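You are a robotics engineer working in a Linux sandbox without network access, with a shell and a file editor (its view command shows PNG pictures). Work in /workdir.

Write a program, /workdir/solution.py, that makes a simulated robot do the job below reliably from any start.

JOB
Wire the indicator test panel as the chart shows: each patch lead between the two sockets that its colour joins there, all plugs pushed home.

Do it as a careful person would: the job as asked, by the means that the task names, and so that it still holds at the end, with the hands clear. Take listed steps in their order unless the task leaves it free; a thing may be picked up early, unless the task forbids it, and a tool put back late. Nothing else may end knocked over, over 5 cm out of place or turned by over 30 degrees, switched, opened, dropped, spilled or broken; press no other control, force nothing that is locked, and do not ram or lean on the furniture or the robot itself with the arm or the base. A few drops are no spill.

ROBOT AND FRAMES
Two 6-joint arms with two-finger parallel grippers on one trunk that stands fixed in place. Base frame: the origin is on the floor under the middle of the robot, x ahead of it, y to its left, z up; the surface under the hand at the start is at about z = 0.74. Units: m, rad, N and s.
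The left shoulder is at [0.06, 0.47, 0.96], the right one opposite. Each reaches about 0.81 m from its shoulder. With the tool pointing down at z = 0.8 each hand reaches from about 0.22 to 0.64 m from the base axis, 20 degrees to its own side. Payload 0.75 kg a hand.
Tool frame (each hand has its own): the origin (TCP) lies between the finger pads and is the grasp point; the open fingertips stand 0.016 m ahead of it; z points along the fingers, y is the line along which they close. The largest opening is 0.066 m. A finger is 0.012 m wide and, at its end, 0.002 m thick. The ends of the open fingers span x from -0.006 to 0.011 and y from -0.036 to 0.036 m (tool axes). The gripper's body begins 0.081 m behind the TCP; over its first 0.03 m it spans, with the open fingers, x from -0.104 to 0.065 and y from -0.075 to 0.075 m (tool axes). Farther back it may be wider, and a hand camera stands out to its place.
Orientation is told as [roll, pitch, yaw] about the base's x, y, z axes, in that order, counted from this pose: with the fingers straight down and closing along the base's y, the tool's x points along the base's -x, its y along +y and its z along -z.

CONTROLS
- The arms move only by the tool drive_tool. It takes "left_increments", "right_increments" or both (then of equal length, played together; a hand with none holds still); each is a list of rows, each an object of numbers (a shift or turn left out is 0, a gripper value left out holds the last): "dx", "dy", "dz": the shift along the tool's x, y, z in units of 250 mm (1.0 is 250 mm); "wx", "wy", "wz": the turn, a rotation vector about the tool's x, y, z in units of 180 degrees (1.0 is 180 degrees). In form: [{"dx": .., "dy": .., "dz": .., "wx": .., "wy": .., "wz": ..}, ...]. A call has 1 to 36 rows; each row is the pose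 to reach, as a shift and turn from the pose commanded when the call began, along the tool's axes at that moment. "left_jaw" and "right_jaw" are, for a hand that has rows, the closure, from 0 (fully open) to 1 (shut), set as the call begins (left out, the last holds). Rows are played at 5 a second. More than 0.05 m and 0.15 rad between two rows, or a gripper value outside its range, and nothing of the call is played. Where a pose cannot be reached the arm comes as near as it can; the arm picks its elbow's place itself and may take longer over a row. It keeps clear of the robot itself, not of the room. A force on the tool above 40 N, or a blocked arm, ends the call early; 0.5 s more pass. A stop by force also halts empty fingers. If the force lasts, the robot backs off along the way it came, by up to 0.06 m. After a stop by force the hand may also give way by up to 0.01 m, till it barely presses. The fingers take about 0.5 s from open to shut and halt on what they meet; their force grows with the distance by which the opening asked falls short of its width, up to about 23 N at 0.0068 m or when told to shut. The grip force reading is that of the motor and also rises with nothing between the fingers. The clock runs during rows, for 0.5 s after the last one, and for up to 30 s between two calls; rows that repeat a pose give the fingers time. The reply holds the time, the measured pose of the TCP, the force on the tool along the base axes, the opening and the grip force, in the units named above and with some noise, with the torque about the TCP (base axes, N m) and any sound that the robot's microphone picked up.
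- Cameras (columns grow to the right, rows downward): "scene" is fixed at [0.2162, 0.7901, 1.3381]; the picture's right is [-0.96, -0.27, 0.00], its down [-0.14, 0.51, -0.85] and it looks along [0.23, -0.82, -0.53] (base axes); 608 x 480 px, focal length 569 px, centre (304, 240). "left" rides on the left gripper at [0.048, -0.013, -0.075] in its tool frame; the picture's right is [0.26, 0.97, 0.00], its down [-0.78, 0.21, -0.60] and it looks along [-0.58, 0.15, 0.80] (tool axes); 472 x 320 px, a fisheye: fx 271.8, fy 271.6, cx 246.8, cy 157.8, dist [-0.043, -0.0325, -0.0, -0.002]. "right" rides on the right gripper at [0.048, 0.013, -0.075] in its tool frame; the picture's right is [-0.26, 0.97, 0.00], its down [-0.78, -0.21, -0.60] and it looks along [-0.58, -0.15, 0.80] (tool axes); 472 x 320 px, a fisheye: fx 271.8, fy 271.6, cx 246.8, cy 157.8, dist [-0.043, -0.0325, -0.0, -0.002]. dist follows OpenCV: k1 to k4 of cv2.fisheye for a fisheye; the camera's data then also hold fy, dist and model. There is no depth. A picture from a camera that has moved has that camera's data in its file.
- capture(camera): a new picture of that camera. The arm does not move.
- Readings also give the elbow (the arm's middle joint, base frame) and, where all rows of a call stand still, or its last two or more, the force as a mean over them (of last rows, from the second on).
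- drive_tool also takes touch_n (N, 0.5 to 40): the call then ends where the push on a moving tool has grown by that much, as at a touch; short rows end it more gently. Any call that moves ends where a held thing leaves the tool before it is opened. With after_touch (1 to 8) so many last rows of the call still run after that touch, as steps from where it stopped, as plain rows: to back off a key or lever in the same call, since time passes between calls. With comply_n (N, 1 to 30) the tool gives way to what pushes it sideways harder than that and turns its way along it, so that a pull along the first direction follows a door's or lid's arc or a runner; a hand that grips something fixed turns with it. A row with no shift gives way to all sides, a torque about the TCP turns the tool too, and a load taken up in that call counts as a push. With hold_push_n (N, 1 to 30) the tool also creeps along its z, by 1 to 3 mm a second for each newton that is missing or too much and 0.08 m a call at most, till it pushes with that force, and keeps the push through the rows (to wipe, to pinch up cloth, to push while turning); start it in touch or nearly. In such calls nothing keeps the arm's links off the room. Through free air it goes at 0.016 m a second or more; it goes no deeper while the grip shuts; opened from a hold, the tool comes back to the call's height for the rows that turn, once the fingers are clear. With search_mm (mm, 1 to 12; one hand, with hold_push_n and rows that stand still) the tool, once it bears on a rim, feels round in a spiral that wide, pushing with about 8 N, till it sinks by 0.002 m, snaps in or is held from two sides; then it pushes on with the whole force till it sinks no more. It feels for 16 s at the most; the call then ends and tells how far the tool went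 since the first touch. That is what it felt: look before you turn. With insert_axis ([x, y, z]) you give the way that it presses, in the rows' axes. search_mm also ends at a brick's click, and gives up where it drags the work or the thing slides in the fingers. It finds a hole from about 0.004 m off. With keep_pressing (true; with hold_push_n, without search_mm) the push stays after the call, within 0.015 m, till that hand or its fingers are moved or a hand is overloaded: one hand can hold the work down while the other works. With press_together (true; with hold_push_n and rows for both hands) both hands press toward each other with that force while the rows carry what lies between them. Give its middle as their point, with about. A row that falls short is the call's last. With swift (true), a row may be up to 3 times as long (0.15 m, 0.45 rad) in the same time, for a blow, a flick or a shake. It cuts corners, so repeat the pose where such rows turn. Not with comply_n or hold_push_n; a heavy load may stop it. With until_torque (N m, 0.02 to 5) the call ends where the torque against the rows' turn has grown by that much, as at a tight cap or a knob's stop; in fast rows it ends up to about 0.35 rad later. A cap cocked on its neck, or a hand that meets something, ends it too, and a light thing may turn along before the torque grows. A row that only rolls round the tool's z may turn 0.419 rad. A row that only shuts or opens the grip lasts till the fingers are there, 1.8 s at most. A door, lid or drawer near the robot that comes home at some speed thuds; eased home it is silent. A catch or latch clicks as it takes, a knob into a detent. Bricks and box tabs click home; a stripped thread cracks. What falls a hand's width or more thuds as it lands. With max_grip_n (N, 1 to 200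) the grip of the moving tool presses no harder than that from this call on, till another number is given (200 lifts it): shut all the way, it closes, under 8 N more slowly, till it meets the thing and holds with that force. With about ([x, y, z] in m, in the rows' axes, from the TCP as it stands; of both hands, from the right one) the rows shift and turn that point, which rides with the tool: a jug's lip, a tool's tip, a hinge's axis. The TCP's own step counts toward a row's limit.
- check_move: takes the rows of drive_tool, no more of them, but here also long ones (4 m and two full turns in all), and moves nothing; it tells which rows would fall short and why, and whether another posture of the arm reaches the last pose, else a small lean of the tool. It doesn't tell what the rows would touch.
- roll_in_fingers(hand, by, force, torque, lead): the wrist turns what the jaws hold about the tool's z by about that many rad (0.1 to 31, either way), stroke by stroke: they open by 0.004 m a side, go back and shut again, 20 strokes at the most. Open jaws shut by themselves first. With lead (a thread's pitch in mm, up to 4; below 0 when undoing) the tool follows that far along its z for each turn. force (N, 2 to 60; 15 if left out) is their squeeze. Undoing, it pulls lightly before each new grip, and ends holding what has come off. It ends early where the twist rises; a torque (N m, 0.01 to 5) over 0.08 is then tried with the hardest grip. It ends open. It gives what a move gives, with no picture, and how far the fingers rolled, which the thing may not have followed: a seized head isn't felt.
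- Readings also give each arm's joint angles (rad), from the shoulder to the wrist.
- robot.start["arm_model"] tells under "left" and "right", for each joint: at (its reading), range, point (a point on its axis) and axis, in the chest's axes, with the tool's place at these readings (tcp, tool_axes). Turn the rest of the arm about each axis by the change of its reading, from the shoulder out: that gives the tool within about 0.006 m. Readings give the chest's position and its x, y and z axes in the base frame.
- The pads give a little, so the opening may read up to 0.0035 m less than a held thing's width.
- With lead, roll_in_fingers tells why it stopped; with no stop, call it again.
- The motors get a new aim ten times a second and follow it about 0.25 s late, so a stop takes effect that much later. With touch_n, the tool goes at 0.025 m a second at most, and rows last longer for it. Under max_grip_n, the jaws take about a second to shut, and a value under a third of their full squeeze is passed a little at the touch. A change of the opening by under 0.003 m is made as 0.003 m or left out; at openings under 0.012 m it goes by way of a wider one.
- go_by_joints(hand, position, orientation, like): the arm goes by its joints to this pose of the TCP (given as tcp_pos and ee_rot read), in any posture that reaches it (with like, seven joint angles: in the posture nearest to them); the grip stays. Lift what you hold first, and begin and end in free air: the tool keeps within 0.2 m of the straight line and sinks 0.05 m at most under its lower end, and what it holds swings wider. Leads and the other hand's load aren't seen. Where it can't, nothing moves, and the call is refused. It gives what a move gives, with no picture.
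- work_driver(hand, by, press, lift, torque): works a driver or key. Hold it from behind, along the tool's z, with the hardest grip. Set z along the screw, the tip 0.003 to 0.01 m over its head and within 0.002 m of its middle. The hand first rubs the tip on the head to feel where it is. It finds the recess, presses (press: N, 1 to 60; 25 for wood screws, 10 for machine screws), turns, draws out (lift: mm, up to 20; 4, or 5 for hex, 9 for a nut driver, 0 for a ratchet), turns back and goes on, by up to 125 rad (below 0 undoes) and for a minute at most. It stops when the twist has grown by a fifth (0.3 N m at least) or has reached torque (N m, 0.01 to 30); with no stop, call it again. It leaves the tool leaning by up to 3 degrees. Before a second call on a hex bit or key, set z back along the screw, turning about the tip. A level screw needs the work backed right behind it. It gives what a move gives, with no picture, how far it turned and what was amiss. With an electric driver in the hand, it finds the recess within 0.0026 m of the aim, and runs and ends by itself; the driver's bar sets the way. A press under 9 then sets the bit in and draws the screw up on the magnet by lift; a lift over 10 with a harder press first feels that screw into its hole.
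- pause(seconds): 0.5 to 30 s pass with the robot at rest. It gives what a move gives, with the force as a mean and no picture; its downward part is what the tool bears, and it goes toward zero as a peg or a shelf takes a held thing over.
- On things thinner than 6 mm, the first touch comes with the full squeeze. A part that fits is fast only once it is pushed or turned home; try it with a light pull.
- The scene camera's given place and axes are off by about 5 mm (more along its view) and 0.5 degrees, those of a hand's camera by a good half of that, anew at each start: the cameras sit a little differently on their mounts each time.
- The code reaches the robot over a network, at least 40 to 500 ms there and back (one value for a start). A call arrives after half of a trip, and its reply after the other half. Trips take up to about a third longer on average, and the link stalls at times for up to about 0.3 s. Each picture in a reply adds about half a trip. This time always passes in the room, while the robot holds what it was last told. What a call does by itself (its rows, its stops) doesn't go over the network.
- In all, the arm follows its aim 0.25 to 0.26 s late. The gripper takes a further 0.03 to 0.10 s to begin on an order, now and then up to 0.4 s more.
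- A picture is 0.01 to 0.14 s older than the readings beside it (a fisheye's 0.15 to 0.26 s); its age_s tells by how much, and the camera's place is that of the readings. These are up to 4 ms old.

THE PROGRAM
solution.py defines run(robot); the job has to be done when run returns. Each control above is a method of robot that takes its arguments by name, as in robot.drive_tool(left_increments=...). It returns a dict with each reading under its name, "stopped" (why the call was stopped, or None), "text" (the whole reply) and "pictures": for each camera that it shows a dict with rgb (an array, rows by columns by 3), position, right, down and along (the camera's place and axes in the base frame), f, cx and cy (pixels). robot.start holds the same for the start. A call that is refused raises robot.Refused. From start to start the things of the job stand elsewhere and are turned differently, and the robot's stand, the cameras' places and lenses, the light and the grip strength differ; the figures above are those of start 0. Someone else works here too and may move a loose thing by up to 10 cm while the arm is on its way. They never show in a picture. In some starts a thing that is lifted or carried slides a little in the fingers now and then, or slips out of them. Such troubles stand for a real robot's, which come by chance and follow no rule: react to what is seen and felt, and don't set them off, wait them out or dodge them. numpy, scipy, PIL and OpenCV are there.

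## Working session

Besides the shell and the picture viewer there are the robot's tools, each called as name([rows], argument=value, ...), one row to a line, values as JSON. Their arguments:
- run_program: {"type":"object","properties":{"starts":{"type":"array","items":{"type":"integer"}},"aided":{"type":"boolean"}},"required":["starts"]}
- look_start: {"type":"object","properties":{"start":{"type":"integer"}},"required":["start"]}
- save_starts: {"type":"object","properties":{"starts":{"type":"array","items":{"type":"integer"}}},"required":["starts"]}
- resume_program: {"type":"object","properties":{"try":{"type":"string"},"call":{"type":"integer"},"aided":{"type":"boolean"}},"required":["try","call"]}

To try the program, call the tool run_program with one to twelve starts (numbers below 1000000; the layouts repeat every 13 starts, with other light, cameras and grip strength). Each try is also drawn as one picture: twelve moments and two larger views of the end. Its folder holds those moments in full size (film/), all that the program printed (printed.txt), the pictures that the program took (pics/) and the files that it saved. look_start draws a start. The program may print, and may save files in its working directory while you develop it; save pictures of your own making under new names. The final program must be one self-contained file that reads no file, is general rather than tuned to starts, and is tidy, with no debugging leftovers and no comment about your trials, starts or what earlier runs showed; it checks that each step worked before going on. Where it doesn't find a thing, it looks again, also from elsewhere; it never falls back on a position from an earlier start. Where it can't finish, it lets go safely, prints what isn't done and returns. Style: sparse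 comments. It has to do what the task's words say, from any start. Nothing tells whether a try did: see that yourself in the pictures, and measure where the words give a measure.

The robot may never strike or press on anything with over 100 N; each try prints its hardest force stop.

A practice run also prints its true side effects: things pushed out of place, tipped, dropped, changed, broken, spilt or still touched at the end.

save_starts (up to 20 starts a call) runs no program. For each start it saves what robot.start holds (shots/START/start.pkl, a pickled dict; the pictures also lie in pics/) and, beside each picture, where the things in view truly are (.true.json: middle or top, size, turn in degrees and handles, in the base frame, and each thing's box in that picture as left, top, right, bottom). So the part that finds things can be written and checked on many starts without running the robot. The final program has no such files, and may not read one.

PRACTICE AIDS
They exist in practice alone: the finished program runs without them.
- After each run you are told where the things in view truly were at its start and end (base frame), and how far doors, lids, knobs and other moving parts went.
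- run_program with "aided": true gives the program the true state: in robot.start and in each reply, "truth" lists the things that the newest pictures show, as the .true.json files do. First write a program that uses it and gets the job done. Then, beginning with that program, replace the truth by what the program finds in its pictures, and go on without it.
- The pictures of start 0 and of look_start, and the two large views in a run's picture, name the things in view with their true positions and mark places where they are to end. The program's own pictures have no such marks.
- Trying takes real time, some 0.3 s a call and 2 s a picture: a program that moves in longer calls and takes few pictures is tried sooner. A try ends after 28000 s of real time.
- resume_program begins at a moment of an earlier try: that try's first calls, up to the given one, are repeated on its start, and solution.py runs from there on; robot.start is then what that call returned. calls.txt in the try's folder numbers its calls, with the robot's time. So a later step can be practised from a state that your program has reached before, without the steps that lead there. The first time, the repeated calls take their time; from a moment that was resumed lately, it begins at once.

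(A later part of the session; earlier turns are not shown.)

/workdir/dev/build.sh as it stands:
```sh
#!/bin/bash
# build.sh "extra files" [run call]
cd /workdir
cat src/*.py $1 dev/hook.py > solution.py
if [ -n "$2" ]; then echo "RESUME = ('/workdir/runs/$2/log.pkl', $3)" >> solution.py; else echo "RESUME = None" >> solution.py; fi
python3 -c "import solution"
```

```bash
cd /workdir; cat > dev/goerr.py <<'E'
import re,glob,sys,numpy as np
E=[]
for f in sorted(glob.glob(f'runs/{sys.argv[1]}_*/dbg.txt')):
    for l in open(f):
        m=re.match(r'\[(\d+)\]   go (\w) \[(.*?)\] err \[(.*?)\]',l)
        if m: p,e=(np.array([float(x) for x in m.group(k).split()]) for k in (3,4)); E.append((np.linalg.norm(e),p[2],f[-10:-8],m.group(1),p,e))
for lo,hi in ((0,36),(36,70),(70,105),(105,300),(300,600)):
    e=np.array([x[0] for x in E if lo<=x[1]<hi])
    if len(e): print(lo,hi,len(e),np.percentile(e,[50,90,99,99.9]).round(1),(e>9).sum(),(e>12).sum(),' '.join('%s/%s:%d'%(x[2],x[3],x[0]) for x in E if lo<=x[1]<hi and x[0]>10)[:300])
E
python3 dev/goerr.py 014; python3 dev/goerr.py 015; dev/build.sh ""
```

```text
0 36 433 [ 1.5  2.9  6.8 19.4] 2 1 44/595:11 45/687:25
36 70 2505 [ 1.5  3.6  9.3 26. ] 26 16 40/644:14 40/646:19 41/557:11 41/578:11 41/599:10 41/620:12 41/641:11 41/662:14 41/683:12 41/704:11 41/725:13 41/746:11 41/767:14 41/788:10 41/809:13 41/830:13 41/851:11 44/593:11 45/679:27 45/681:15 45/685:24 47/293:13 49/366:28 51/182:17 51/377:30
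70 105 744 [ 2.3  5.1 13.  31.4] 12 9 40/684:32 40/686:31 42/550:10 44/592:15 45/684:29 47/296:13 49/365:23 49/624:10 49/639:14 49/675:10 51/172:12 51/376:28
105 300 1551 [  2.2   4.7  42.7 200.7] 27 26 44/598:31 44/600:20 45/689:23 45/691:386 45/694:43 45/697:42 45/700:43 45/703:43 45/706:43 45/709:43 45/712:42 45/715:43 45/718:43 45/721:43 45/724:44 45/727:43 45/730:43 45/733:44 47/323:11 49/644:13 49/646:12 51/380:20 51/386:48 51/388:37 51/397:19 51/714:18 51/716:406
0 36 40 [ 1.3  2.8  7.9 10.3] 1 0 59/73:10
36 70 28 [1.8 4.4 7.5 8.1] 0 0 
70 105 36 [2.2 4.6 5.6 5.9] 0 0 
105 300 144 [2.7 4.7 6.2 6.6] 0 0 
300 600 40 [2.4 3.4 4.6 4.9] 0 0 
```

run_program(starts=[66,67,68,69,70,71,72,73,74,75,76,77], aided=true)

```text
start 66: the program ran to its end; ended at 1071 s after 750 calls; force stops 2, the hardest at 40 N; side effects: none; picture: runs/016_start66/film.png
truly, at the start (base frame, m): red patch lead middle [0.313, 0.061, 0.742]; red banana plug middle [0.438, 0.111, 0.746], turned 101.0 degrees; red banana plug middle [0.447, 0.06, 0.746], turned 101.0 degrees; yellow patch lead middle [0.296, -0.15, 0.743]; yellow banana plug middle [0.41, -0.08, 0.746], turned 109.0 degrees; yellow banana plug middle [0.429, -0.128, 0.746], turned 111.0 degrees; black patch lead middle [0.372, 0.348, 0.742]; black banana plug middle [0.5, 0.305, 0.746], turned 60.0 degrees; black banana plug middle [0.474, 0.26, 0.746], turned 60.0 degrees; green patch lead middle [0.362, -0.095, 0.742]; green banana plug middle [0.479, -0.028, 0.746], turned 109.0 degrees; green banana plug middle [0.496, -0.077, 0.746], turned 109.0 degrees
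truly, at the end (base frame, m): red patch lead middle [0.412, 0.238, 0.758]; red banana plug middle [0.54, 0.306, 0.78], turned 90.0 degrees; red banana plug middle [0.54, 0.162, 0.78], turned 90.0 degrees; yellow patch lead middle [0.418, 0.127, 0.76]; yellow banana plug middle [0.539, 0.238, 0.78], turned 90.0 degrees; yellow banana plug middle [0.54, 0.017, 0.78], turned 90.0 degrees; black patch lead middle [0.419, -0.017, 0.758]; black banana plug middle [0.54, 0.093, 0.78], turned 90.0 degrees; black banana plug middle [0.54, -0.128, 0.78], turned 90.0 degrees; green patch lead middle [0.411, -0.126, 0.757]; green banana plug middle [0.54, -0.052, 0.78], turned 90.0 degrees; green banana plug middle [0.539, -0.196, 0.78], turned 90.0 degrees
Setback: the right arm stopped in row 4 (right hand): the force on the tool passed its limit at 40 N (the readings are from after the stop).
Setback: the right arm stopped in row 3 (right hand): the held thing left the tool.
Setback: the right arm stopped in row 5 (right hand): the force on the tool passed its limit at 40 N (the readings are from after the stop).
Setback: the left arm stopped in row 5 (left hand): the held thing left the tool.
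All four leads are wired as the chart shows, and all plugs are home.

start 67: the program ran to its end; ended at 1952 s after 1086 calls; force stops 1, the hardest at 40 N; side effects: none; picture: runs/016_start67/film.png
truly, at the start (base frame, m): red patch lead middle [0.292, 0.134, 0.742]; red banana plug middle [0.42, 0.177, 0.746], turned 97.0 degrees; red banana plug middle [0.426, 0.125, 0.746], turned 96.0 degrees; yellow patch lead middle [0.371, -0.143, 0.742]; yellow banana plug middle [0.504, -0.122, 0.746], turned 88.0 degrees; yellow banana plug middle [0.502, -0.174, 0.746], turned 88.0 degrees; black patch lead middle [0.344, 0.343, 0.742]; black banana plug middle [0.477, 0.363, 0.746], turned 88.0 degrees; black banana plug middle [0.475, 0.311, 0.746], turned 88.0 degrees; green patch lead middle [0.354, 0.073, 0.744]; green banana plug middle [0.486, 0.045, 0.746], turned 68.0 degrees; green banana plug middle [0.466, -0.003, 0.746], turned 67.0 degrees
truly, at the end (base frame, m): red patch lead middle [0.429, 0.259, 0.771]; red banana plug middle [0.54, 0.212, 0.78], turned -90.0 degrees; red banana plug middle [0.54, 0.357, 0.78], turned 90.0 degrees; yellow patch lead middle [0.419, 0.189, 0.769]; yellow banana plug middle [0.539, 0.289, 0.78], turned 90.0 degrees; yellow banana plug middle [0.54, 0.067, 0.78], turned 90.0 degrees; black patch lead middle [0.42, 0.026, 0.755]; black banana plug middle [0.54, 0.144, 0.78], turned 90.0 degrees; black banana plug middle [0.54, -0.078, 0.78], turned 90.0 degrees; green patch lead middle [0.419, -0.081, 0.773]; green banana plug middle [0.539, -0.146, 0.78], turned -91.0 degrees; green banana plug middle [0.539, -0.001, 0.78], turned 90.0 degrees
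Setback: the left arm stopped in row 3 (left hand): the held thing left the tool.
Setback: the left arm stopped in row 1 (left hand): the held thing left the tool.
Setback: the left arm stopped in row 3 (left hand): the held thing left the tool.
Setback: the left arm stopped in row 3 (left hand): the held thing left the tool.
Setback: the left arm stopped in row 3 (left hand): the held thing left the tool.
Setback: the left arm stopped in row 9 (left hand): the held thing left the tool.
Setback: the left arm stopped in row 3 (left hand): the held thing left the tool.
Setback: the right arm didn't get where it was sent.
Setback: the right arm stopped in row 3 (right hand): the held thing left the tool.
Setback: the right arm stopped in row 11 (right hand): the force on the tool passed its limit at 40 N (the readings are from after the stop).
Setback: the right arm stopped in row 2 (right hand): the held thing left the tool.
All four leads are wired as the chart shows, and all plugs are home.

start 68: the program ran to its end; ended at 1300 s after 857 calls; force stops 1, the hardest at 40 N; side effects: none; picture: runs/016_start68/film.png
truly, at the start (base frame, m): red patch lead middle [0.306, 0.088, 0.742]; red banana plug middle [0.44, 0.1, 0.746], turned 84.0 degrees; red banana plug middle [0.435, 0.048, 0.746], turned 84.0 degrees; yellow patch lead middle [0.327, -0.15, 0.742]; yellow banana plug middle [0.461, -0.145, 0.746], turned 81.0 degrees; yellow banana plug middle [0.453, -0.197, 0.746], turned 81.0 degrees; black patch lead middle [0.343, 0.247, 0.742]; black banana plug middle [0.472, 0.285, 0.746], turned 95.0 degrees; black banana plug middle [0.477, 0.233, 0.746], turned 95.0 degrees; green patch lead middle [0.372, -0.047, 0.742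]; green banana plug middle [0.506, -0.037, 0.746], turned 83.0 degrees; green banana plug middle [0.5, -0.089, 0.746], turned 83.0 degrees
truly, at the end (base frame, m): red patch lead middle [0.411, 0.236, 0.758]; red banana plug middle [0.539, 0.307, 0.78], turned 90.0 degrees; red banana plug middle [0.54, 0.162, 0.78], turned 90.0 degrees; yellow patch lead middle [0.446, 0.118, 0.764]; yellow banana plug middle [0.54, 0.017, 0.78], turned 91.0 degrees; yellow banana plug middle [0.54, 0.239, 0.78], turned 91.0 degrees; black patch lead middle [0.444, -0.018, 0.762]; black banana plug middle [0.54, -0.128, 0.78], turned 90.0 degrees; black banana plug middle [0.54, 0.094, 0.78], turned 90.0 degrees; green patch lead middle [0.412, -0.126, 0.757]; green banana plug middle [0.54, -0.051, 0.78], turned 90.0 degrees; green banana plug middle [0.54, -0.196, 0.78], turned 90.0 degrees
Setback: the right arm stopped in row 3 (right hand): the held thing left the tool.
Setback: a place is out of the right arm's reach.
Setback: the left arm stopped in row 20 (left hand): the force on the tool passed its limit at 40 N (the readings are from after the stop).
All four leads are wired as the chart shows, and all plugs are home.

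start 69: the program ran to its end; ended at 1579 s after 1109 calls; force stops 0; side effects: none; picture: runs/016_start69/film.png
truly, at the start (base frame, m): red patch lead middle [0.317, 0.243, 0.742]; red banana plug middle [0.448, 0.212, 0.746], turned 64.0 degrees; red banana plug middle [0.427, 0.165, 0.746], turned 64.0 degrees; yellow patch lead middle [0.314, -0.017, 0.742]; yellow banana plug middle [0.448, -0.032, 0.746], turned 73.0 degrees; yellow banana plug middle [0.432, -0.082, 0.746], turned 72.0 degrees; black patch lead middle [0.309, 0.346, 0.742]; black banana plug middle [0.45, 0.337, 0.746], turned 83.0 degrees; black banana plug middle [0.423, 0.291, 0.746], turned 76.0 degrees; green patch lead middle [0.312, 0.095, 0.742]; green banana plug middle [0.447, 0.092, 0.746], turned 78.0 degrees; green banana plug middle [0.436, 0.041, 0.746], turned 78.0 degrees
truly, at the end (base frame, m): red patch lead middle [0.356, 0.251, 0.742]; red banana plug middle [0.479, 0.185, 0.747], turned 56.0 degrees; red banana plug middle [0.439, 0.154, 0.747], turned 60.0 degrees; yellow patch lead middle [0.419, 0.177, 0.759]; yellow banana plug middle [0.54, 0.289, 0.78], turned 90.0 degrees; yellow banana plug middle [0.54, 0.067, 0.78], turned 90.0 degrees; black patch lead middle [0.367, 0.148, 0.752]; black banana plug middle [0.54, 0.144, 0.78], turned 90.0 degrees; black banana plug middle [0.394, 0.016, 0.747], turned 54.0 degrees; green patch lead middle [0.414, -0.069, 0.759]; green banana plug middle [0.54, -0.001, 0.78], turned 90.0 degrees; green banana plug middle [0.54, -0.146, 0.78], turned 90.0 degrees
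Setback: the left arm stopped in row 3 (left hand): the held thing left the tool.
Setback: the black plug has turned too far in the fingers.
Setback: the fingers didn't close on the black plug alone.
Setback: the black plug isn't where it was seen.
Setback: the fingers didn't close on the black plug alone.
Setback: the fingers didn't close on the black plug alone.
Setback: the fingers didn't close on the black plug alone.
Setback: the black plug doesn't sit clear in the fingers.
Setback: the fingers didn't close on the black plug alone.
Setback: the black plug doesn't sit clear in the fingers.
Not done: the red plug isn't in FUSE IN.
Not done: the red plug isn't in BATTERY +.
Not done: the black plug isn't in LAMP -.

start 70: the program ran to its end; ended at 1182 s after 723 calls; force stops 0; side effects: none; picture: runs/016_start70/film.png
truly, at the start (base frame, m): red patch lead middle [0.357, -0.034, 0.742]; red banana plug middle [0.485, 0.008, 0.746], turned 97.0 degrees; red banana plug middle [0.491, -0.044, 0.746], turned 97.0 degrees; yellow patch lead middle [0.367, -0.324, 0.742]; yellow banana plug middle [0.482, -0.253, 0.746], turned 110.0 degrees; yellow banana plug middle [0.5, -0.302, 0.746], turned 110.0 degrees; black patch lead middle [0.368, 0.125, 0.742]; black banana plug middle [0.501, 0.151, 0.746], turned 90.0 degrees; black banana plug middle [0.501, 0.099, 0.746], turned 90.0 degrees; green patch lead middle [0.348, -0.142, 0.742]; green banana plug middle [0.483, -0.146, 0.746], turned 77.0 degrees; green banana plug middle [0.471, -0.196, 0.746], turned 77.0 degrees
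truly, at the end (base frame, m): red patch lead middle [0.412, 0.136, 0.758]; red banana plug middle [0.54, 0.206, 0.78], turned 90.0 degrees; red banana plug middle [0.54, 0.062, 0.78], turned 90.0 degrees; yellow patch lead middle [0.419, 0.026, 0.76]; yellow banana plug middle [0.54, 0.138, 0.78], turned 90.0 degrees; yellow banana plug middle [0.54, -0.083, 0.78], turned 90.0 degrees; black patch lead middle [0.419, -0.121, 0.758]; black banana plug middle [0.54, -0.007, 0.78], turned 90.0 degrees; black banana plug middle [0.54, -0.228, 0.78], turned 90.0 degrees; green patch lead middle [0.411, -0.225, 0.76]; green banana plug middle [0.54, -0.296, 0.78], turned 90.0 degrees
All four leads are wired as the chart shows, and all plugs are home.

start 71: the program ran to its end; ended at 1487 s after 852 calls; force stops 3, the hardest at 40 N; side effects: none; picture: runs/016_start71/film.png
truly, at the start (base frame, m): red patch lead middle [0.342, 0.098, 0.743]; red banana plug middle [0.467, 0.158, 0.746], turned 104.0 degrees; red banana plug middle [0.472, 0.105, 0.746], turned 106.0 degrees; yellow patch lead middle [0.298, -0.153, 0.742]; yellow banana plug middle [0.419, -0.093, 0.746], turned 105.0 degrees; yellow banana plug middle [0.432, -0.143, 0.746], turned 105.0 degrees; black patch lead middle [0.343, 0.327, 0.742]; black banana plug middle [0.477, 0.31, 0.746], turned 72.0 degrees; black banana plug middle [0.461, 0.261, 0.746], turned 72.0 degrees; green patch lead middle [0.354, 0.014, 0.743]; green banana plug middle [0.485, 0.026, 0.746], turned 84.0 degrees; green banana plug middle [0.486, -0.026, 0.746], turned 84.0 degrees
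truly, at the end (base frame, m): red patch lead middle [0.411, 0.236, 0.758]; red banana plug middle [0.539, 0.306, 0.78], turned 90.0 degrees; red banana plug middle [0.539, 0.162, 0.78], turned 90.0 degrees; yellow patch lead middle [0.418, 0.125, 0.76]; yellow banana plug middle [0.539, 0.238, 0.78], turned 90.0 degrees; yellow banana plug middle [0.539, 0.017, 0.78], turned 90.0 degrees; black patch lead middle [0.419, -0.018, 0.759]; black banana plug middle [0.54, 0.093, 0.78], turned 90.0 degrees; black banana plug middle [0.54, -0.128, 0.78], turned 90.0 degrees; green patch lead middle [0.411, -0.122, 0.758]; green banana plug middle [0.54, -0.051, 0.78], turned 90.0 degrees; green banana plug middle [0.539, -0.196, 0.78], turned 90.0 degrees
Setback: a place is out of the right arm's reach.
Setback: the left arm stopped in row 4 (left hand): the force on the tool passed its limit at 40 N (the readings are from after the stop).
Setback: the left arm stopped in row 5 (left hand): the force on the tool passed its limit at 40 N (the readings are from after the stop).
Setback: the left arm stopped in row 12 (left hand): the force on the tool passed its limit at 40 N (the readings are from after the stop).
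All four leads are wired as the chart shows, and all plugs are home.

start 72: the program ran to its end; ended at 1514 s after 893 calls; force stops 3, the hardest at 40 N; side effects: none; picture: runs/016_start72/film.png
truly, at the start (base frame, m): red patch lead middle [0.341, 0.058, 0.744]; red banana plug middle [0.427, 0.161, 0.747], turned 127.0 degrees; red banana plug middle [0.467, 0.112, 0.747], turned 121.0 degrees; yellow patch lead middle [0.292, -0.174, 0.742]; yellow banana plug middle [0.421, -0.135, 0.746], turned 96.0 degrees; yellow banana plug middle [0.426, -0.187, 0.746], turned 96.0 degrees; black patch lead middle [0.295, 0.246, 0.742]; black banana plug middle [0.423, 0.287, 0.746], turned 97.0 degrees; black banana plug middle [0.429, 0.236, 0.746], turned 97.0 degrees; green patch lead middle [0.355, 0.094, 0.743]; green banana plug middle [0.484, 0.052, 0.746], turned 61.0 degrees; green banana plug middle [0.458, 0.006, 0.747], turned 61.0 degrees
truly, at the end (base frame, m): red patch lead middle [0.411, 0.235, 0.759]; red banana plug middle [0.539, 0.306, 0.78], turned 90.0 degrees; red banana plug middle [0.54, 0.161, 0.78], turned 90.0 degrees; yellow patch lead middle [0.418, 0.127, 0.759]; yellow banana plug middle [0.54, 0.238, 0.78], turned 90.0 degrees; yellow banana plug middle [0.539, 0.016, 0.78], turned 90.0 degrees; black patch lead middle [0.419, -0.018, 0.759]; black banana plug middle [0.54, 0.093, 0.78], turned 90.0 degrees; black banana plug middle [0.54, -0.128, 0.78], turned 90.0 degrees; green patch lead middle [0.412, -0.122, 0.758]; green banana plug middle [0.54, -0.052, 0.78], turned 90.0 degrees; green banana plug middle [0.54, -0.196, 0.78], turned 90.0 degrees
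Setback: the yellow plug has turned too far in the fingers.
Setback: the left arm stopped in row 10 (left hand): the force on the tool passed its limit at 40 N (the readings are from after the stop).
Setback: the left arm stopped in row 15 (left hand): the force on the tool passed its limit at 40 N (the readings are from after the stop).
Setback: the left arm stopped in row 4 (left hand): the held thing left the tool.
Setback: the left arm stopped in row 15 (left hand): the force on the tool passed its limit at 40 N (the readings are from after the stop).
All four leads are wired as the chart shows, and all plugs are home.

start 73: the program ran to its end; ended at 1211 s after 800 calls; force stops 2, the hardest at 40 N; side effects: none; picture: runs/016_start73/film.png
truly, at the start (base frame, m): red patch lead middle [0.296, 0.143, 0.743]; red banana plug middle [0.432, 0.145, 0.746], turned 83.0 degrees; red banana plug middle [0.42, 0.104, 0.746], turned 85.0 degrees; yellow patch lead middle [0.347, -0.15, 0.742]; yellow banana plug middle [0.479, -0.179, 0.746], turned 67.0 degrees; yellow banana plug middle [0.458, -0.226, 0.746], turned 67.0 degrees; black patch lead middle [0.286, 0.201, 0.744]; black banana plug middle [0.412, 0.247, 0.746], turned 100.0 degrees; black banana plug middle [0.421, 0.198, 0.746], turned 95.0 degrees; green patch lead middle [0.336, 0.06, 0.743]; green banana plug middle [0.465, 0.021, 0.746], turned 61.0 degrees; green banana plug middle [0.441, -0.026, 0.746], turned 62.0 degrees
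truly, at the end (base frame, m): red patch lead middle [0.412, 0.239, 0.758]; red banana plug middle [0.54, 0.306, 0.78], turned 90.0 degrees; red banana plug middle [0.54, 0.162, 0.78], turned 90.0 degrees; yellow patch lead middle [0.418, 0.126, 0.76]; yellow banana plug middle [0.539, 0.239, 0.78], turned 90.0 degrees; yellow banana plug middle [0.54, 0.017, 0.78], turned 90.0 degrees; black patch lead middle [0.419, -0.017, 0.759]; black banana plug middle [0.54, 0.093, 0.78], turned 90.0 degrees; black banana plug middle [0.54, -0.128, 0.78], turned 90.0 degrees; green patch lead middle [0.411, -0.127, 0.759]; green banana plug middle [0.539, -0.051, 0.78], turned 90.0 degrees; green banana plug middle [0.54, -0.196, 0.78], turned 90.0 degrees
Setback: the right arm stopped in row 4 (right hand): the force on the tool passed its limit at 40 N (the readings are from after the stop).
Setback: the left arm stopped in row 4 (left hand): the held thing left the tool.
Setback: the left arm stopped in row 15 (left hand): the force on the tool passed its limit at 40 N (the readings are from after the stop).
Setback: the right arm stopped in row 9 (right hand): the held thing left the tool.
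Setback: the right arm stopped in row 3 (right hand): the held thing left the tool.
All four leads are wired as the chart shows, and all plugs are home.

start 74: the program ran to its end; ended at 1015 s after 736 calls; force stops 0; side effects: none; picture: runs/016_start74/film.png
truly, at the start (base frame, m): red patch lead middle [0.273, -0.026, 0.743]; red banana plug middle [0.412, 0.028, 0.746], turned 108.0 degrees; red banana plug middle [0.393, -0.039, 0.746], turned 100.0 degrees; yellow patch lead middle [0.302, -0.225, 0.742]; yellow banana plug middle [0.427, -0.274, 0.746], turned 57.0 degrees; yellow banana plug middle [0.399, -0.318, 0.746], turned 57.0 degrees; black patch lead middle [0.276, 0.108, 0.742]; black banana plug middle [0.403, 0.154, 0.746], turned 99.0 degrees; black banana plug middle [0.411, 0.102, 0.746], turned 99.0 degrees; green patch lead middle [0.315, -0.115, 0.742]; green banana plug middle [0.449, -0.134, 0.746], turned 71.0 degrees; green banana plug middle [0.432, -0.183, 0.746], turned 71.0 degrees
truly, at the end (base frame, m): red patch lead middle [0.362, 0.137, 0.758]; red banana plug middle [0.49, 0.206, 0.78], turned 90.0 degrees; red banana plug middle [0.49, 0.062, 0.78], turned 90.0 degrees; yellow patch lead middle [0.368, 0.026, 0.76]; yellow banana plug middle [0.489, 0.138, 0.78], turned 90.0 degrees; yellow banana plug middle [0.49, -0.083, 0.78], turned 90.0 degrees; black patch lead middle [0.369, -0.121, 0.758]; black banana plug middle [0.49, -0.007, 0.78], turned 90.0 degrees; black banana plug middle [0.49, -0.228, 0.78], turned 90.0 degrees; green patch lead middle [0.361, -0.228, 0.759]; green banana plug middle [0.49, -0.152, 0.78], turned 90.0 degrees; green banana plug middle [0.49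, -0.296, 0.78], turned 90.0 degrees
Setback: the left arm stopped in row 3 (left hand): the held thing left the tool.
Setback: the left arm stopped in row 4 (left hand): the held thing left the tool.
All four leads are wired as the chart shows, and all plugs are home.

start 75: the program ran to its end; ended at 1425 s after 939 calls; force stops 2, the hardest at 40 N; side effects: none; picture: runs/016_start75/film.png
truly, at the start (base frame, m): red patch lead middle [0.331, 0.047, 0.745]; red banana plug middle [0.446, 0.132, 0.746], turned 117.0 degrees; red banana plug middle [0.451, 0.082, 0.747], turned 122.0 degrees; yellow patch lead middle [0.297, -0.076, 0.742]; yellow banana plug middle [0.428, -0.106, 0.746], turned 66.0 degrees; yellow banana plug middle [0.407, -0.154, 0.746], turned 66.0 degrees; black patch lead middle [0.282, 0.299, 0.742]; black banana plug middle [0.412, 0.264, 0.746], turned 64.0 degrees; black banana plug middle [0.39, 0.217, 0.746], turned 64.0 degrees; green patch lead middle [0.37, 0.05, 0.742]; green banana plug middle [0.497, 0.011, 0.746], turned 64.0 degrees; green banana plug middle [0.475, -0.036, 0.746], turned 62.0 degrees
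truly, at the end (base frame, m): red patch lead middle [0.411, 0.237, 0.758]; red banana plug middle [0.539, 0.306, 0.78], turned 90.0 degrees; red banana plug middle [0.54, 0.161, 0.78], turned 90.0 degrees; yellow patch lead middle [0.418, 0.13, 0.76]; yellow banana plug middle [0.539, 0.238, 0.78], turned 90.0 degrees; yellow banana plug middle [0.54, 0.017, 0.78], turned 90.0 degrees; black patch lead middle [0.419, -0.019, 0.757]; black banana plug middle [0.539, 0.093, 0.78], turned 90.0 degrees; black banana plug middle [0.54, -0.128, 0.78], turned 90.0 degrees; green patch lead middle [0.411, -0.129, 0.758]; green banana plug middle [0.539, -0.052, 0.78], turned 90.0 degrees; green banana plug middle [0.539, -0.196, 0.78], turned 90.0 degrees
Setback: the left arm stopped in row 4 (left hand): the held thing left the tool.
Setback: the left arm stopped in row 20 (left hand): the force on the tool passed its limit at 40 N (the readings are from after the stop).
Setback: the left arm stopped in row 3 (left hand): the held thing left the tool.
Setback: the black plug has turned too far in the fingers.
Setback: the right arm stopped in row 4 (right hand): the held thing left the tool.
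Setback: the left arm stopped in row 3 (left hand): the force on the tool passed its limit at 40 N (the readings are from after the stop).
Setback: the left arm stopped in row 3 (left hand): the held thing left the tool.
Setback: the left arm stopped in row 2 (left hand): the held thing left the tool.
All four leads are wired as the chart shows, and all plugs are home.

start 76: the program ran to its end; ended at 1624 s after 964 calls; force stops 4, the hardest at 40 N; side effects: none; picture: runs/016_start76/film.png
truly, at the start (base frame, m): red patch lead middle [0.339, 0.097, 0.742]; red banana plug middle [0.464, 0.145, 0.746], turned 100.0 degrees; red banana plug middle [0.473, 0.094, 0.746], turned 100.0 degrees; yellow patch lead middle [0.307, -0.196, 0.742]; yellow banana plug middle [0.414, -0.113, 0.746], turned 116.0 degrees; yellow banana plug middle [0.437, -0.16, 0.746], turned 116.0 degrees; black patch lead middle [0.32, 0.237, 0.742]; black banana plug middle [0.451, 0.267, 0.746], turned 92.0 degrees; black banana plug middle [0.453, 0.215, 0.746], turned 92.0 degrees; green patch lead middle [0.319, 0.006, 0.742]; green banana plug middle [0.445, 0.052, 0.746], turned 99.0 degrees; green banana plug middle [0.454, 0.001, 0.746], turned 99.0 degrees
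truly, at the end (base frame, m): red patch lead middle [0.412, 0.238, 0.756]; red banana plug middle [0.54, 0.306, 0.78], turned 90.0 degrees; red banana plug middle [0.54, 0.161, 0.78], turned 91.0 degrees; yellow patch lead middle [0.443, 0.128, 0.761]; yellow banana plug middle [0.539, 0.017, 0.78], turned 90.0 degrees; yellow banana plug middle [0.539, 0.238, 0.78], turned 90.0 degrees; black patch lead middle [0.421, -0.017, 0.759]; black banana plug middle [0.54, 0.093, 0.78], turned 90.0 degrees; black banana plug middle [0.54, -0.128, 0.78], turned 90.0 degrees; green patch lead middle [0.411, -0.126, 0.757]; green banana plug middle [0.539, -0.052, 0.78], turned 90.0 degrees; green banana plug middle [0.54, -0.196, 0.78], turned 90.0 degrees
Setback: the right arm stopped in row 3 (right hand): the force on the tool passed its limit at 40 N (the readings are from after the stop).
Setback: the right arm stopped in row 3 (right hand): the force on the tool passed its limit at 40 N (the readings are from after the stop).
Setback: the left arm stopped in row 2 (left hand): the force on the tool passed its limit at 40 N (the readings are from after the stop).
Setback: the left arm stopped in row 4 (left hand): the force on the tool passed its limit at 40 N (the readings are from after the stop).
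Setback: the left arm didn't get where it was sent.
Setback: the left arm didn't get where it was sent.
Setback: the left arm didn't get where it was sent.
All four leads are wired as the chart shows, and all plugs are home.

start 77: the program ran to its end; ended at 1414 s after 967 calls; force stops 3, the hardest at 40 N; side effects: none; picture: runs/016_start77/film.png
truly, at the start (base frame, m): red patch lead middle [0.346, 0.093, 0.742]; red banana plug middle [0.481, 0.095, 0.746], turned 80.0 degrees; red banana plug middle [0.472, 0.044, 0.746], turned 80.0 degrees; yellow patch lead middle [0.283, -0.068, 0.742]; yellow banana plug middle [0.413, -0.106, 0.746], turned 63.0 degrees; yellow banana plug middle [0.389, -0.152, 0.746], turned 63.0 degrees; black patch lead middle [0.357, 0.363, 0.742]; black banana plug middle [0.485, 0.32, 0.746], turned 60.0 degrees; black banana plug middle [0.46, 0.275, 0.746], turned 60.0 degrees; green patch lead middle [0.366, -0.106, 0.747]; green banana plug middle [0.475, -0.028, 0.746], turned 113.0 degrees; green banana plug middle [0.494, -0.076, 0.746], turned 113.0 degrees
truly, at the end (base frame, m): red patch lead middle [0.412, 0.232, 0.758]; red banana plug middle [0.54, 0.307, 0.78], turned 90.0 degrees; red banana plug middle [0.54, 0.162, 0.78], turned 90.0 degrees; yellow patch lead middle [0.418, 0.126, 0.76]; yellow banana plug middle [0.539, 0.239, 0.78], turned 90.0 degrees; yellow banana plug middle [0.54, 0.017, 0.78], turned 91.0 degrees; black patch lead middle [0.419, -0.024, 0.759]; black banana plug middle [0.54, 0.094, 0.78], turned 90.0 degrees; black banana plug middle [0.54, -0.128, 0.78], turned 90.0 degrees; green patch lead middle [0.412, -0.126, 0.761]; green banana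 plug middle [0.539, -0.051, 0.78], turned 90.0 degrees; green banana plug middle [0.539, -0.196, 0.78], turned 90.0 degrees
Setback: the right arm stopped in row 10 (right hand): the force on the tool passed its limit at 40 N (the readings are from after the stop).
Setback: the right arm stopped in row 3 (right hand): the held thing left the tool.
Setback: the right arm stopped in row 6 (right hand): the force on the tool passed its limit at 40 N (the readings are from after the stop).
Setback: the right arm stopped in row 3 (right hand): the held thing left the tool.
Setback: the left arm stopped in row 7 (left hand): the held thing left the tool.
Setback: the left arm didn't get where it was sent.
Setback: the left arm stopped in row 3 (left hand): the held thing left the tool.
Setback: the right arm stopped in row 5 (right hand): the force on the tool passed its limit at 40 N (the readings are from after the stop).
Setback: the right arm stopped in row 4 (right hand): the held thing left the tool.
All four leads are wired as the chart shows, and all plugs are home.
```

```bash
cd /workdir; cat > dev/mv.py <<'E'
import re,glob,sys
for f in sorted(glob.glob(f'runs/{sys.argv[1]}/dbg.txt')):
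    print('==',f.split('/')[1]); line=''
    for l in open(f):
        m=re.match(r'\[(\d+)\] MOVE (\w)\w+ (\w)\w+ \[(.*?)\] > (None|\((\w+), array\(\[(.*?)\]\)\)) land (None|\[(.*?)\]) tilt/lean \[(.*?)\] (\S+) (\w+)',l)
        r=lambda s:','.join('%d'%round(float(x)/10) for x in s.replace(',',' ').split())
        if m:
            if line: print(line)
            line='%s %s %s %s>%s%s t%s%s'%(m[1],m[2].upper(),m[3],r(m[4]),'tug' if m[5]=='None' else '#'+m[6] if m[6]!='None' else r(m[7]),' L'+r(m[9]) if m[9] else '','/'.join('%d'%float(x) for x in m[10].split()),' BACK' if m[12]=='True' else '')
        elif 'MISHAP' in l or 'RIDER' in l or 'BADFIT' in l:
            i=l.split(']')[0][1:]; k=next((v for a,v in (('passed its','F40'),('held thing','left'),('get where','short'),('out of','REACH'),('turned too','TURNED'),('alone','WIDTH'),('where it was seen','LOST'),('sit clear','UNCLEAR'),('caught','CAUGHT'),('slipped','SLIP'),("didn't go into",'NOGO'),('RIDER','rider'),('BADFIT','badfit')) if a in l),l[:60])
            line+=' %s:%s'%(i,k)
    print(line)
E
python3 dev/mv.py '016_*'
```

```text
== 016_start66
35 R g -6,-13>#7 L-19,-10 t20/0/0 103:F40 117:left
153 R g -17,-9>#5 t20/0/20 202:F40
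240 L b -5,25>#3 L-18,-6 t20/0/-10
334 R b -15,-7>#6 t20/8/0
403 L r -12,6>#0 L-16,10 t20/0/0 465:left
489 L r -14,11>#2 t15/0/0
558 R y -12,-18>#4 L-16,4 t20/0/30
640 L y -15,-3>#1 t20/0/0
== 016_start67
35 L b -8,26>#3 L-19,-11 t15/0/0
123 R b -18,-9>#6 t20/8/10
192 L r -4,7>tug t20/0/0
223 L r -10,7>#0 L-16,6 t15/0/0 236:left
264 L r -9,7>#0 L-16,6 t15/0/0 290:left
317 L r -4,3>tug t20/0/0
348 L r -9,2>#0 L-16,6 t15/0/0 360:rider 413:left
450 L r -13,6>#2 t15/0/0
516 R y -5,-28>-16,-26 L-14,-10 t20/0/0
566 L y -17,-16>#1 L-16,6 t20/-8/0 628:left 642:left 658:left
698 L y -14,5>#4 t15/0/-20 745:left
785 R g -5,-11>#5 L-16,-20 t25/8/20 796:short
825 R g -5,-12>#5 L-16,-20 t25/8/20 885:left 906:F40 921:left
962 R g -14,-17>#7 t20/0/0
== 016_start68
35 L r -11,4>#0 L-14,8 t20/0/0
118 L r -14,10>#2 t20/0/0
189 R g -5,-14>#7 L-14,-12 t20/0/0
273 R g -13,-14>#5 t20/0/10 320:left
357 L b -3,18>#3 L-14,-6 t20/0/-10
450 L b -12,-5>-14,-6 t20/0/0
484 R b -13,-7>#6 t15/16/10
551 R y -9,-20>#4 L-14,3 t20/0/30 578:REACH
611 L y -12,1>#1 L-14,8 t20/0/0
704 L y -14,6>#4 t20/0/-20 751:F40
== 016_start69
35 L y -11,-14>#1 L-19,5 t20/-8/0
128 L y -17,4>#4 t15/0/-10 174:left
213 R g -12,-6>#7 L-14,-16 t20/16/0
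295 R g -12,-16>#5 t25/0/20
369 L b -10,23>#3 L-19,-10 t15/0/0
463 R b -16,-9>#6 t15/8/10 479:TURNED
512 R b -16,-10>#6 t20/16/10 521:WIDTH
538 L b -16,-10>tug t20/0/0
569 R b -9,-10>#6 t15/16/10 578:LOST
594 R b -9,-10>#6 t15/16/10 603:WIDTH
620 L b -9,-9>tug t20/0/0
651 L b -14,-10>tug t20/0/0
682 L b -8,-10>tug t20/0/0
713 R b -14,-10>#6 t20/16/10 722:WIDTH
739 L b -14,-10>tug t20/0/0
770 L b -8,-10>tug t20/0/0
801 R b -14,-11>#6 t20/16/10 810:WIDTH
827 L b -13,-10>tug t20/0/0
896 R b -7,-11>#6 t15/16/10 908:rider 910:rider 912:rider 912:UNCLEAR
945 R b -7,-11>#6 t20/16/10 954:WIDTH
971 L b -7,-11>tug t20/0/0
1002 L b -13,-10>tug t20/0/0
1033 L b -6,-10>tug t20/0/0
1064 R b -11,-10>#6 t20/8/10 1076:rider 1078:rider 1080:rider 1080:UNCLEAR
== 016_start70
35 L r -7,5>#0 L-14,10 t25/-8/0
119 L r -13,10>#2 t20/0/-10
189 L b -5,20>#3 L-14,-2 t20/0/-30
274 R b -10,-2>#6 t20/0/0
355 R y -5,-26>#4 L-14,4 t15/0/10
443 L y -13,-2>#1 t25/-8/0
515 R g -7,-10>#5 L-14,-20 t20/0/0
600 R g -7,-15>#7 t20/0/0
== 016_start71
35 R g -7,-8>#7 L-16,-10 t20/8/0
120 R g -9,-7>#5 t25/0/10
192 R y -12,-20>#4 L-19,5 t20/0/30 219:REACH
252 L b -8,26>#3 L-16,-7 t15/0/-10 321:F40 345:F40
407 R b -16,-6>#6 t20/8/0
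479 L r -10,7>#0 L-16,10 t20/0/0
563 L r -14,10>#2 t15/0/0
630 L y -19,6>#4 L-19,10 t25/0/-20 701:F40
741 L y -17,9>#1 t20/0/0
== 016_start72
35 R g -10,-5>#7 L-16,-11 t20/16/0
119 R g -14,-11>#5 t20/0/20
192 R y -13,-19>-18,-1 L-10,-16 t20/0/8
242 L y -17,-1>#1 L-13,2 t20/0/0 274:TURNED
307 L b -13,23>#3 L-10,-8 t15/0/-10
394 R b -9,-6>#6 t20/8/0
462 L y -18,13>#1 L-19,10 t20/0/0
549 L y -17,11>#4 t20/0/-20 602:F40 622:F40 648:left 670:F40
688 L r -13,10>#0 L-14,7 t20/0/0
766 L r -13,7>#2 t20/0/0
== 016_start73
35 R g -11,-8>#7 L-16,-12 t20/8/0
122 R g -15,-12>#5 t20/0/20 174:F40
212 L b -14,19>#3 L-18,-4 t20/0/-10
327 R b -14,-6>#6 t20/8/0
394 L r -12,9>#0 L-16,16 t20/0/0 455:left 478:F40
515 L r -13,15>#2 t15/0/0
582 R y -8,-29>#4 L-16,4 t25/0/30 650:left
674 L y -15,-2>#1 t20/0/0 766:left
== 016_start74
35 L b -10,20>#3 L-10,-3 t20/0/-20 114:left
131 R b -9,-1>#6 t20/0/0
211 L r -9,7>#0 L-12,14 t20/0/0 272:left
311 L r -11,14>#2 t20/0/-10
382 R y -11,-27>#4 L-14,4 t20/0/10
467 L y -12,-1>#1 t20/-8/0
537 R g -7,-14>#7 L-12,-6 t20/0/0
623 R g -11,-8>#5 t20/0/0
== 016_start75
35 L b -14,21>#3 L-16,-10 t15/0/-10 101:left 122:F40 136:left
186 R b -14,-9>#6 t20/0/0 202:TURNED
235 R b -14,-9>#6 t20/0/0 291:left
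331 L r -11,8>#0 L-16,10 t20/0/0 399:F40
436 L r -15,11>#2 t20/0/0 481:left 495:left
535 R y -15,-21>-14,-24 L-19,-16 t20/0/0
585 L y -18,-18>#1 L-14,8 t20/-25/0
673 L y -11,-1>#4 t25/0/-20
743 R g -8,-9>#7 L-14,-7 t20/8/0
824 R g -13,-9>#5 t20/0/20
== 016_start76
35 R g -10,-5>#7 L-16,-11 t25/0/0 106:F40
130 R g -14,-12>#5 t20/0/20 187:F40
236 L b -10,21>#3 L-16,-4 t20/0/-10
320 R b -15,-3>#6 t25/0/0
391 L r -7,9>#0 L-16,10 t20/0/0
474 L r -11,6>#2 t20/0/0 530:F40 553:F40
591 R y -14,-17>#4 L-16,4 t20/0/30 603:rider
679 L y -7,-1>tug t20/-8/0
710 L y -3,2>tug t20/-8/0
741 L y -7,4>tug t15/-8/0 753:short
770 L y -8,5>tug t15/-8/0 782:short
799 L y -9,6>tug t15/-8/0 811:short
828 L y -10,7>#1 t20/0/0
== 016_start77
35 R g -8,-8>#5 L-14,-25 t25/0/10 104:F40 118:left 141:F40
178 R g -14,-23>#7 t20/0/0 223:left
264 L b -7,27>#3 L-14,-6 t15/0/-10 330:left
369 R b -13,-4>#6 t20/8/0
435 L r -2,2>tug t15/-16/0
466 L r -4,5>tug t20/-8/0 473:short
489 L r -7,5>#2 L-14,24 t15/-8/0 501:rider
574 L r -13,22>#0 t20/0/0 619:left
658 R y -16,-20>-10,-22 L-14,-8 t20/0/0
708 R y -10,-22>#4 L-19,0 t25/0/30 790:F40
829 L y -18,-2>#1 t20/0/0 933:left
```

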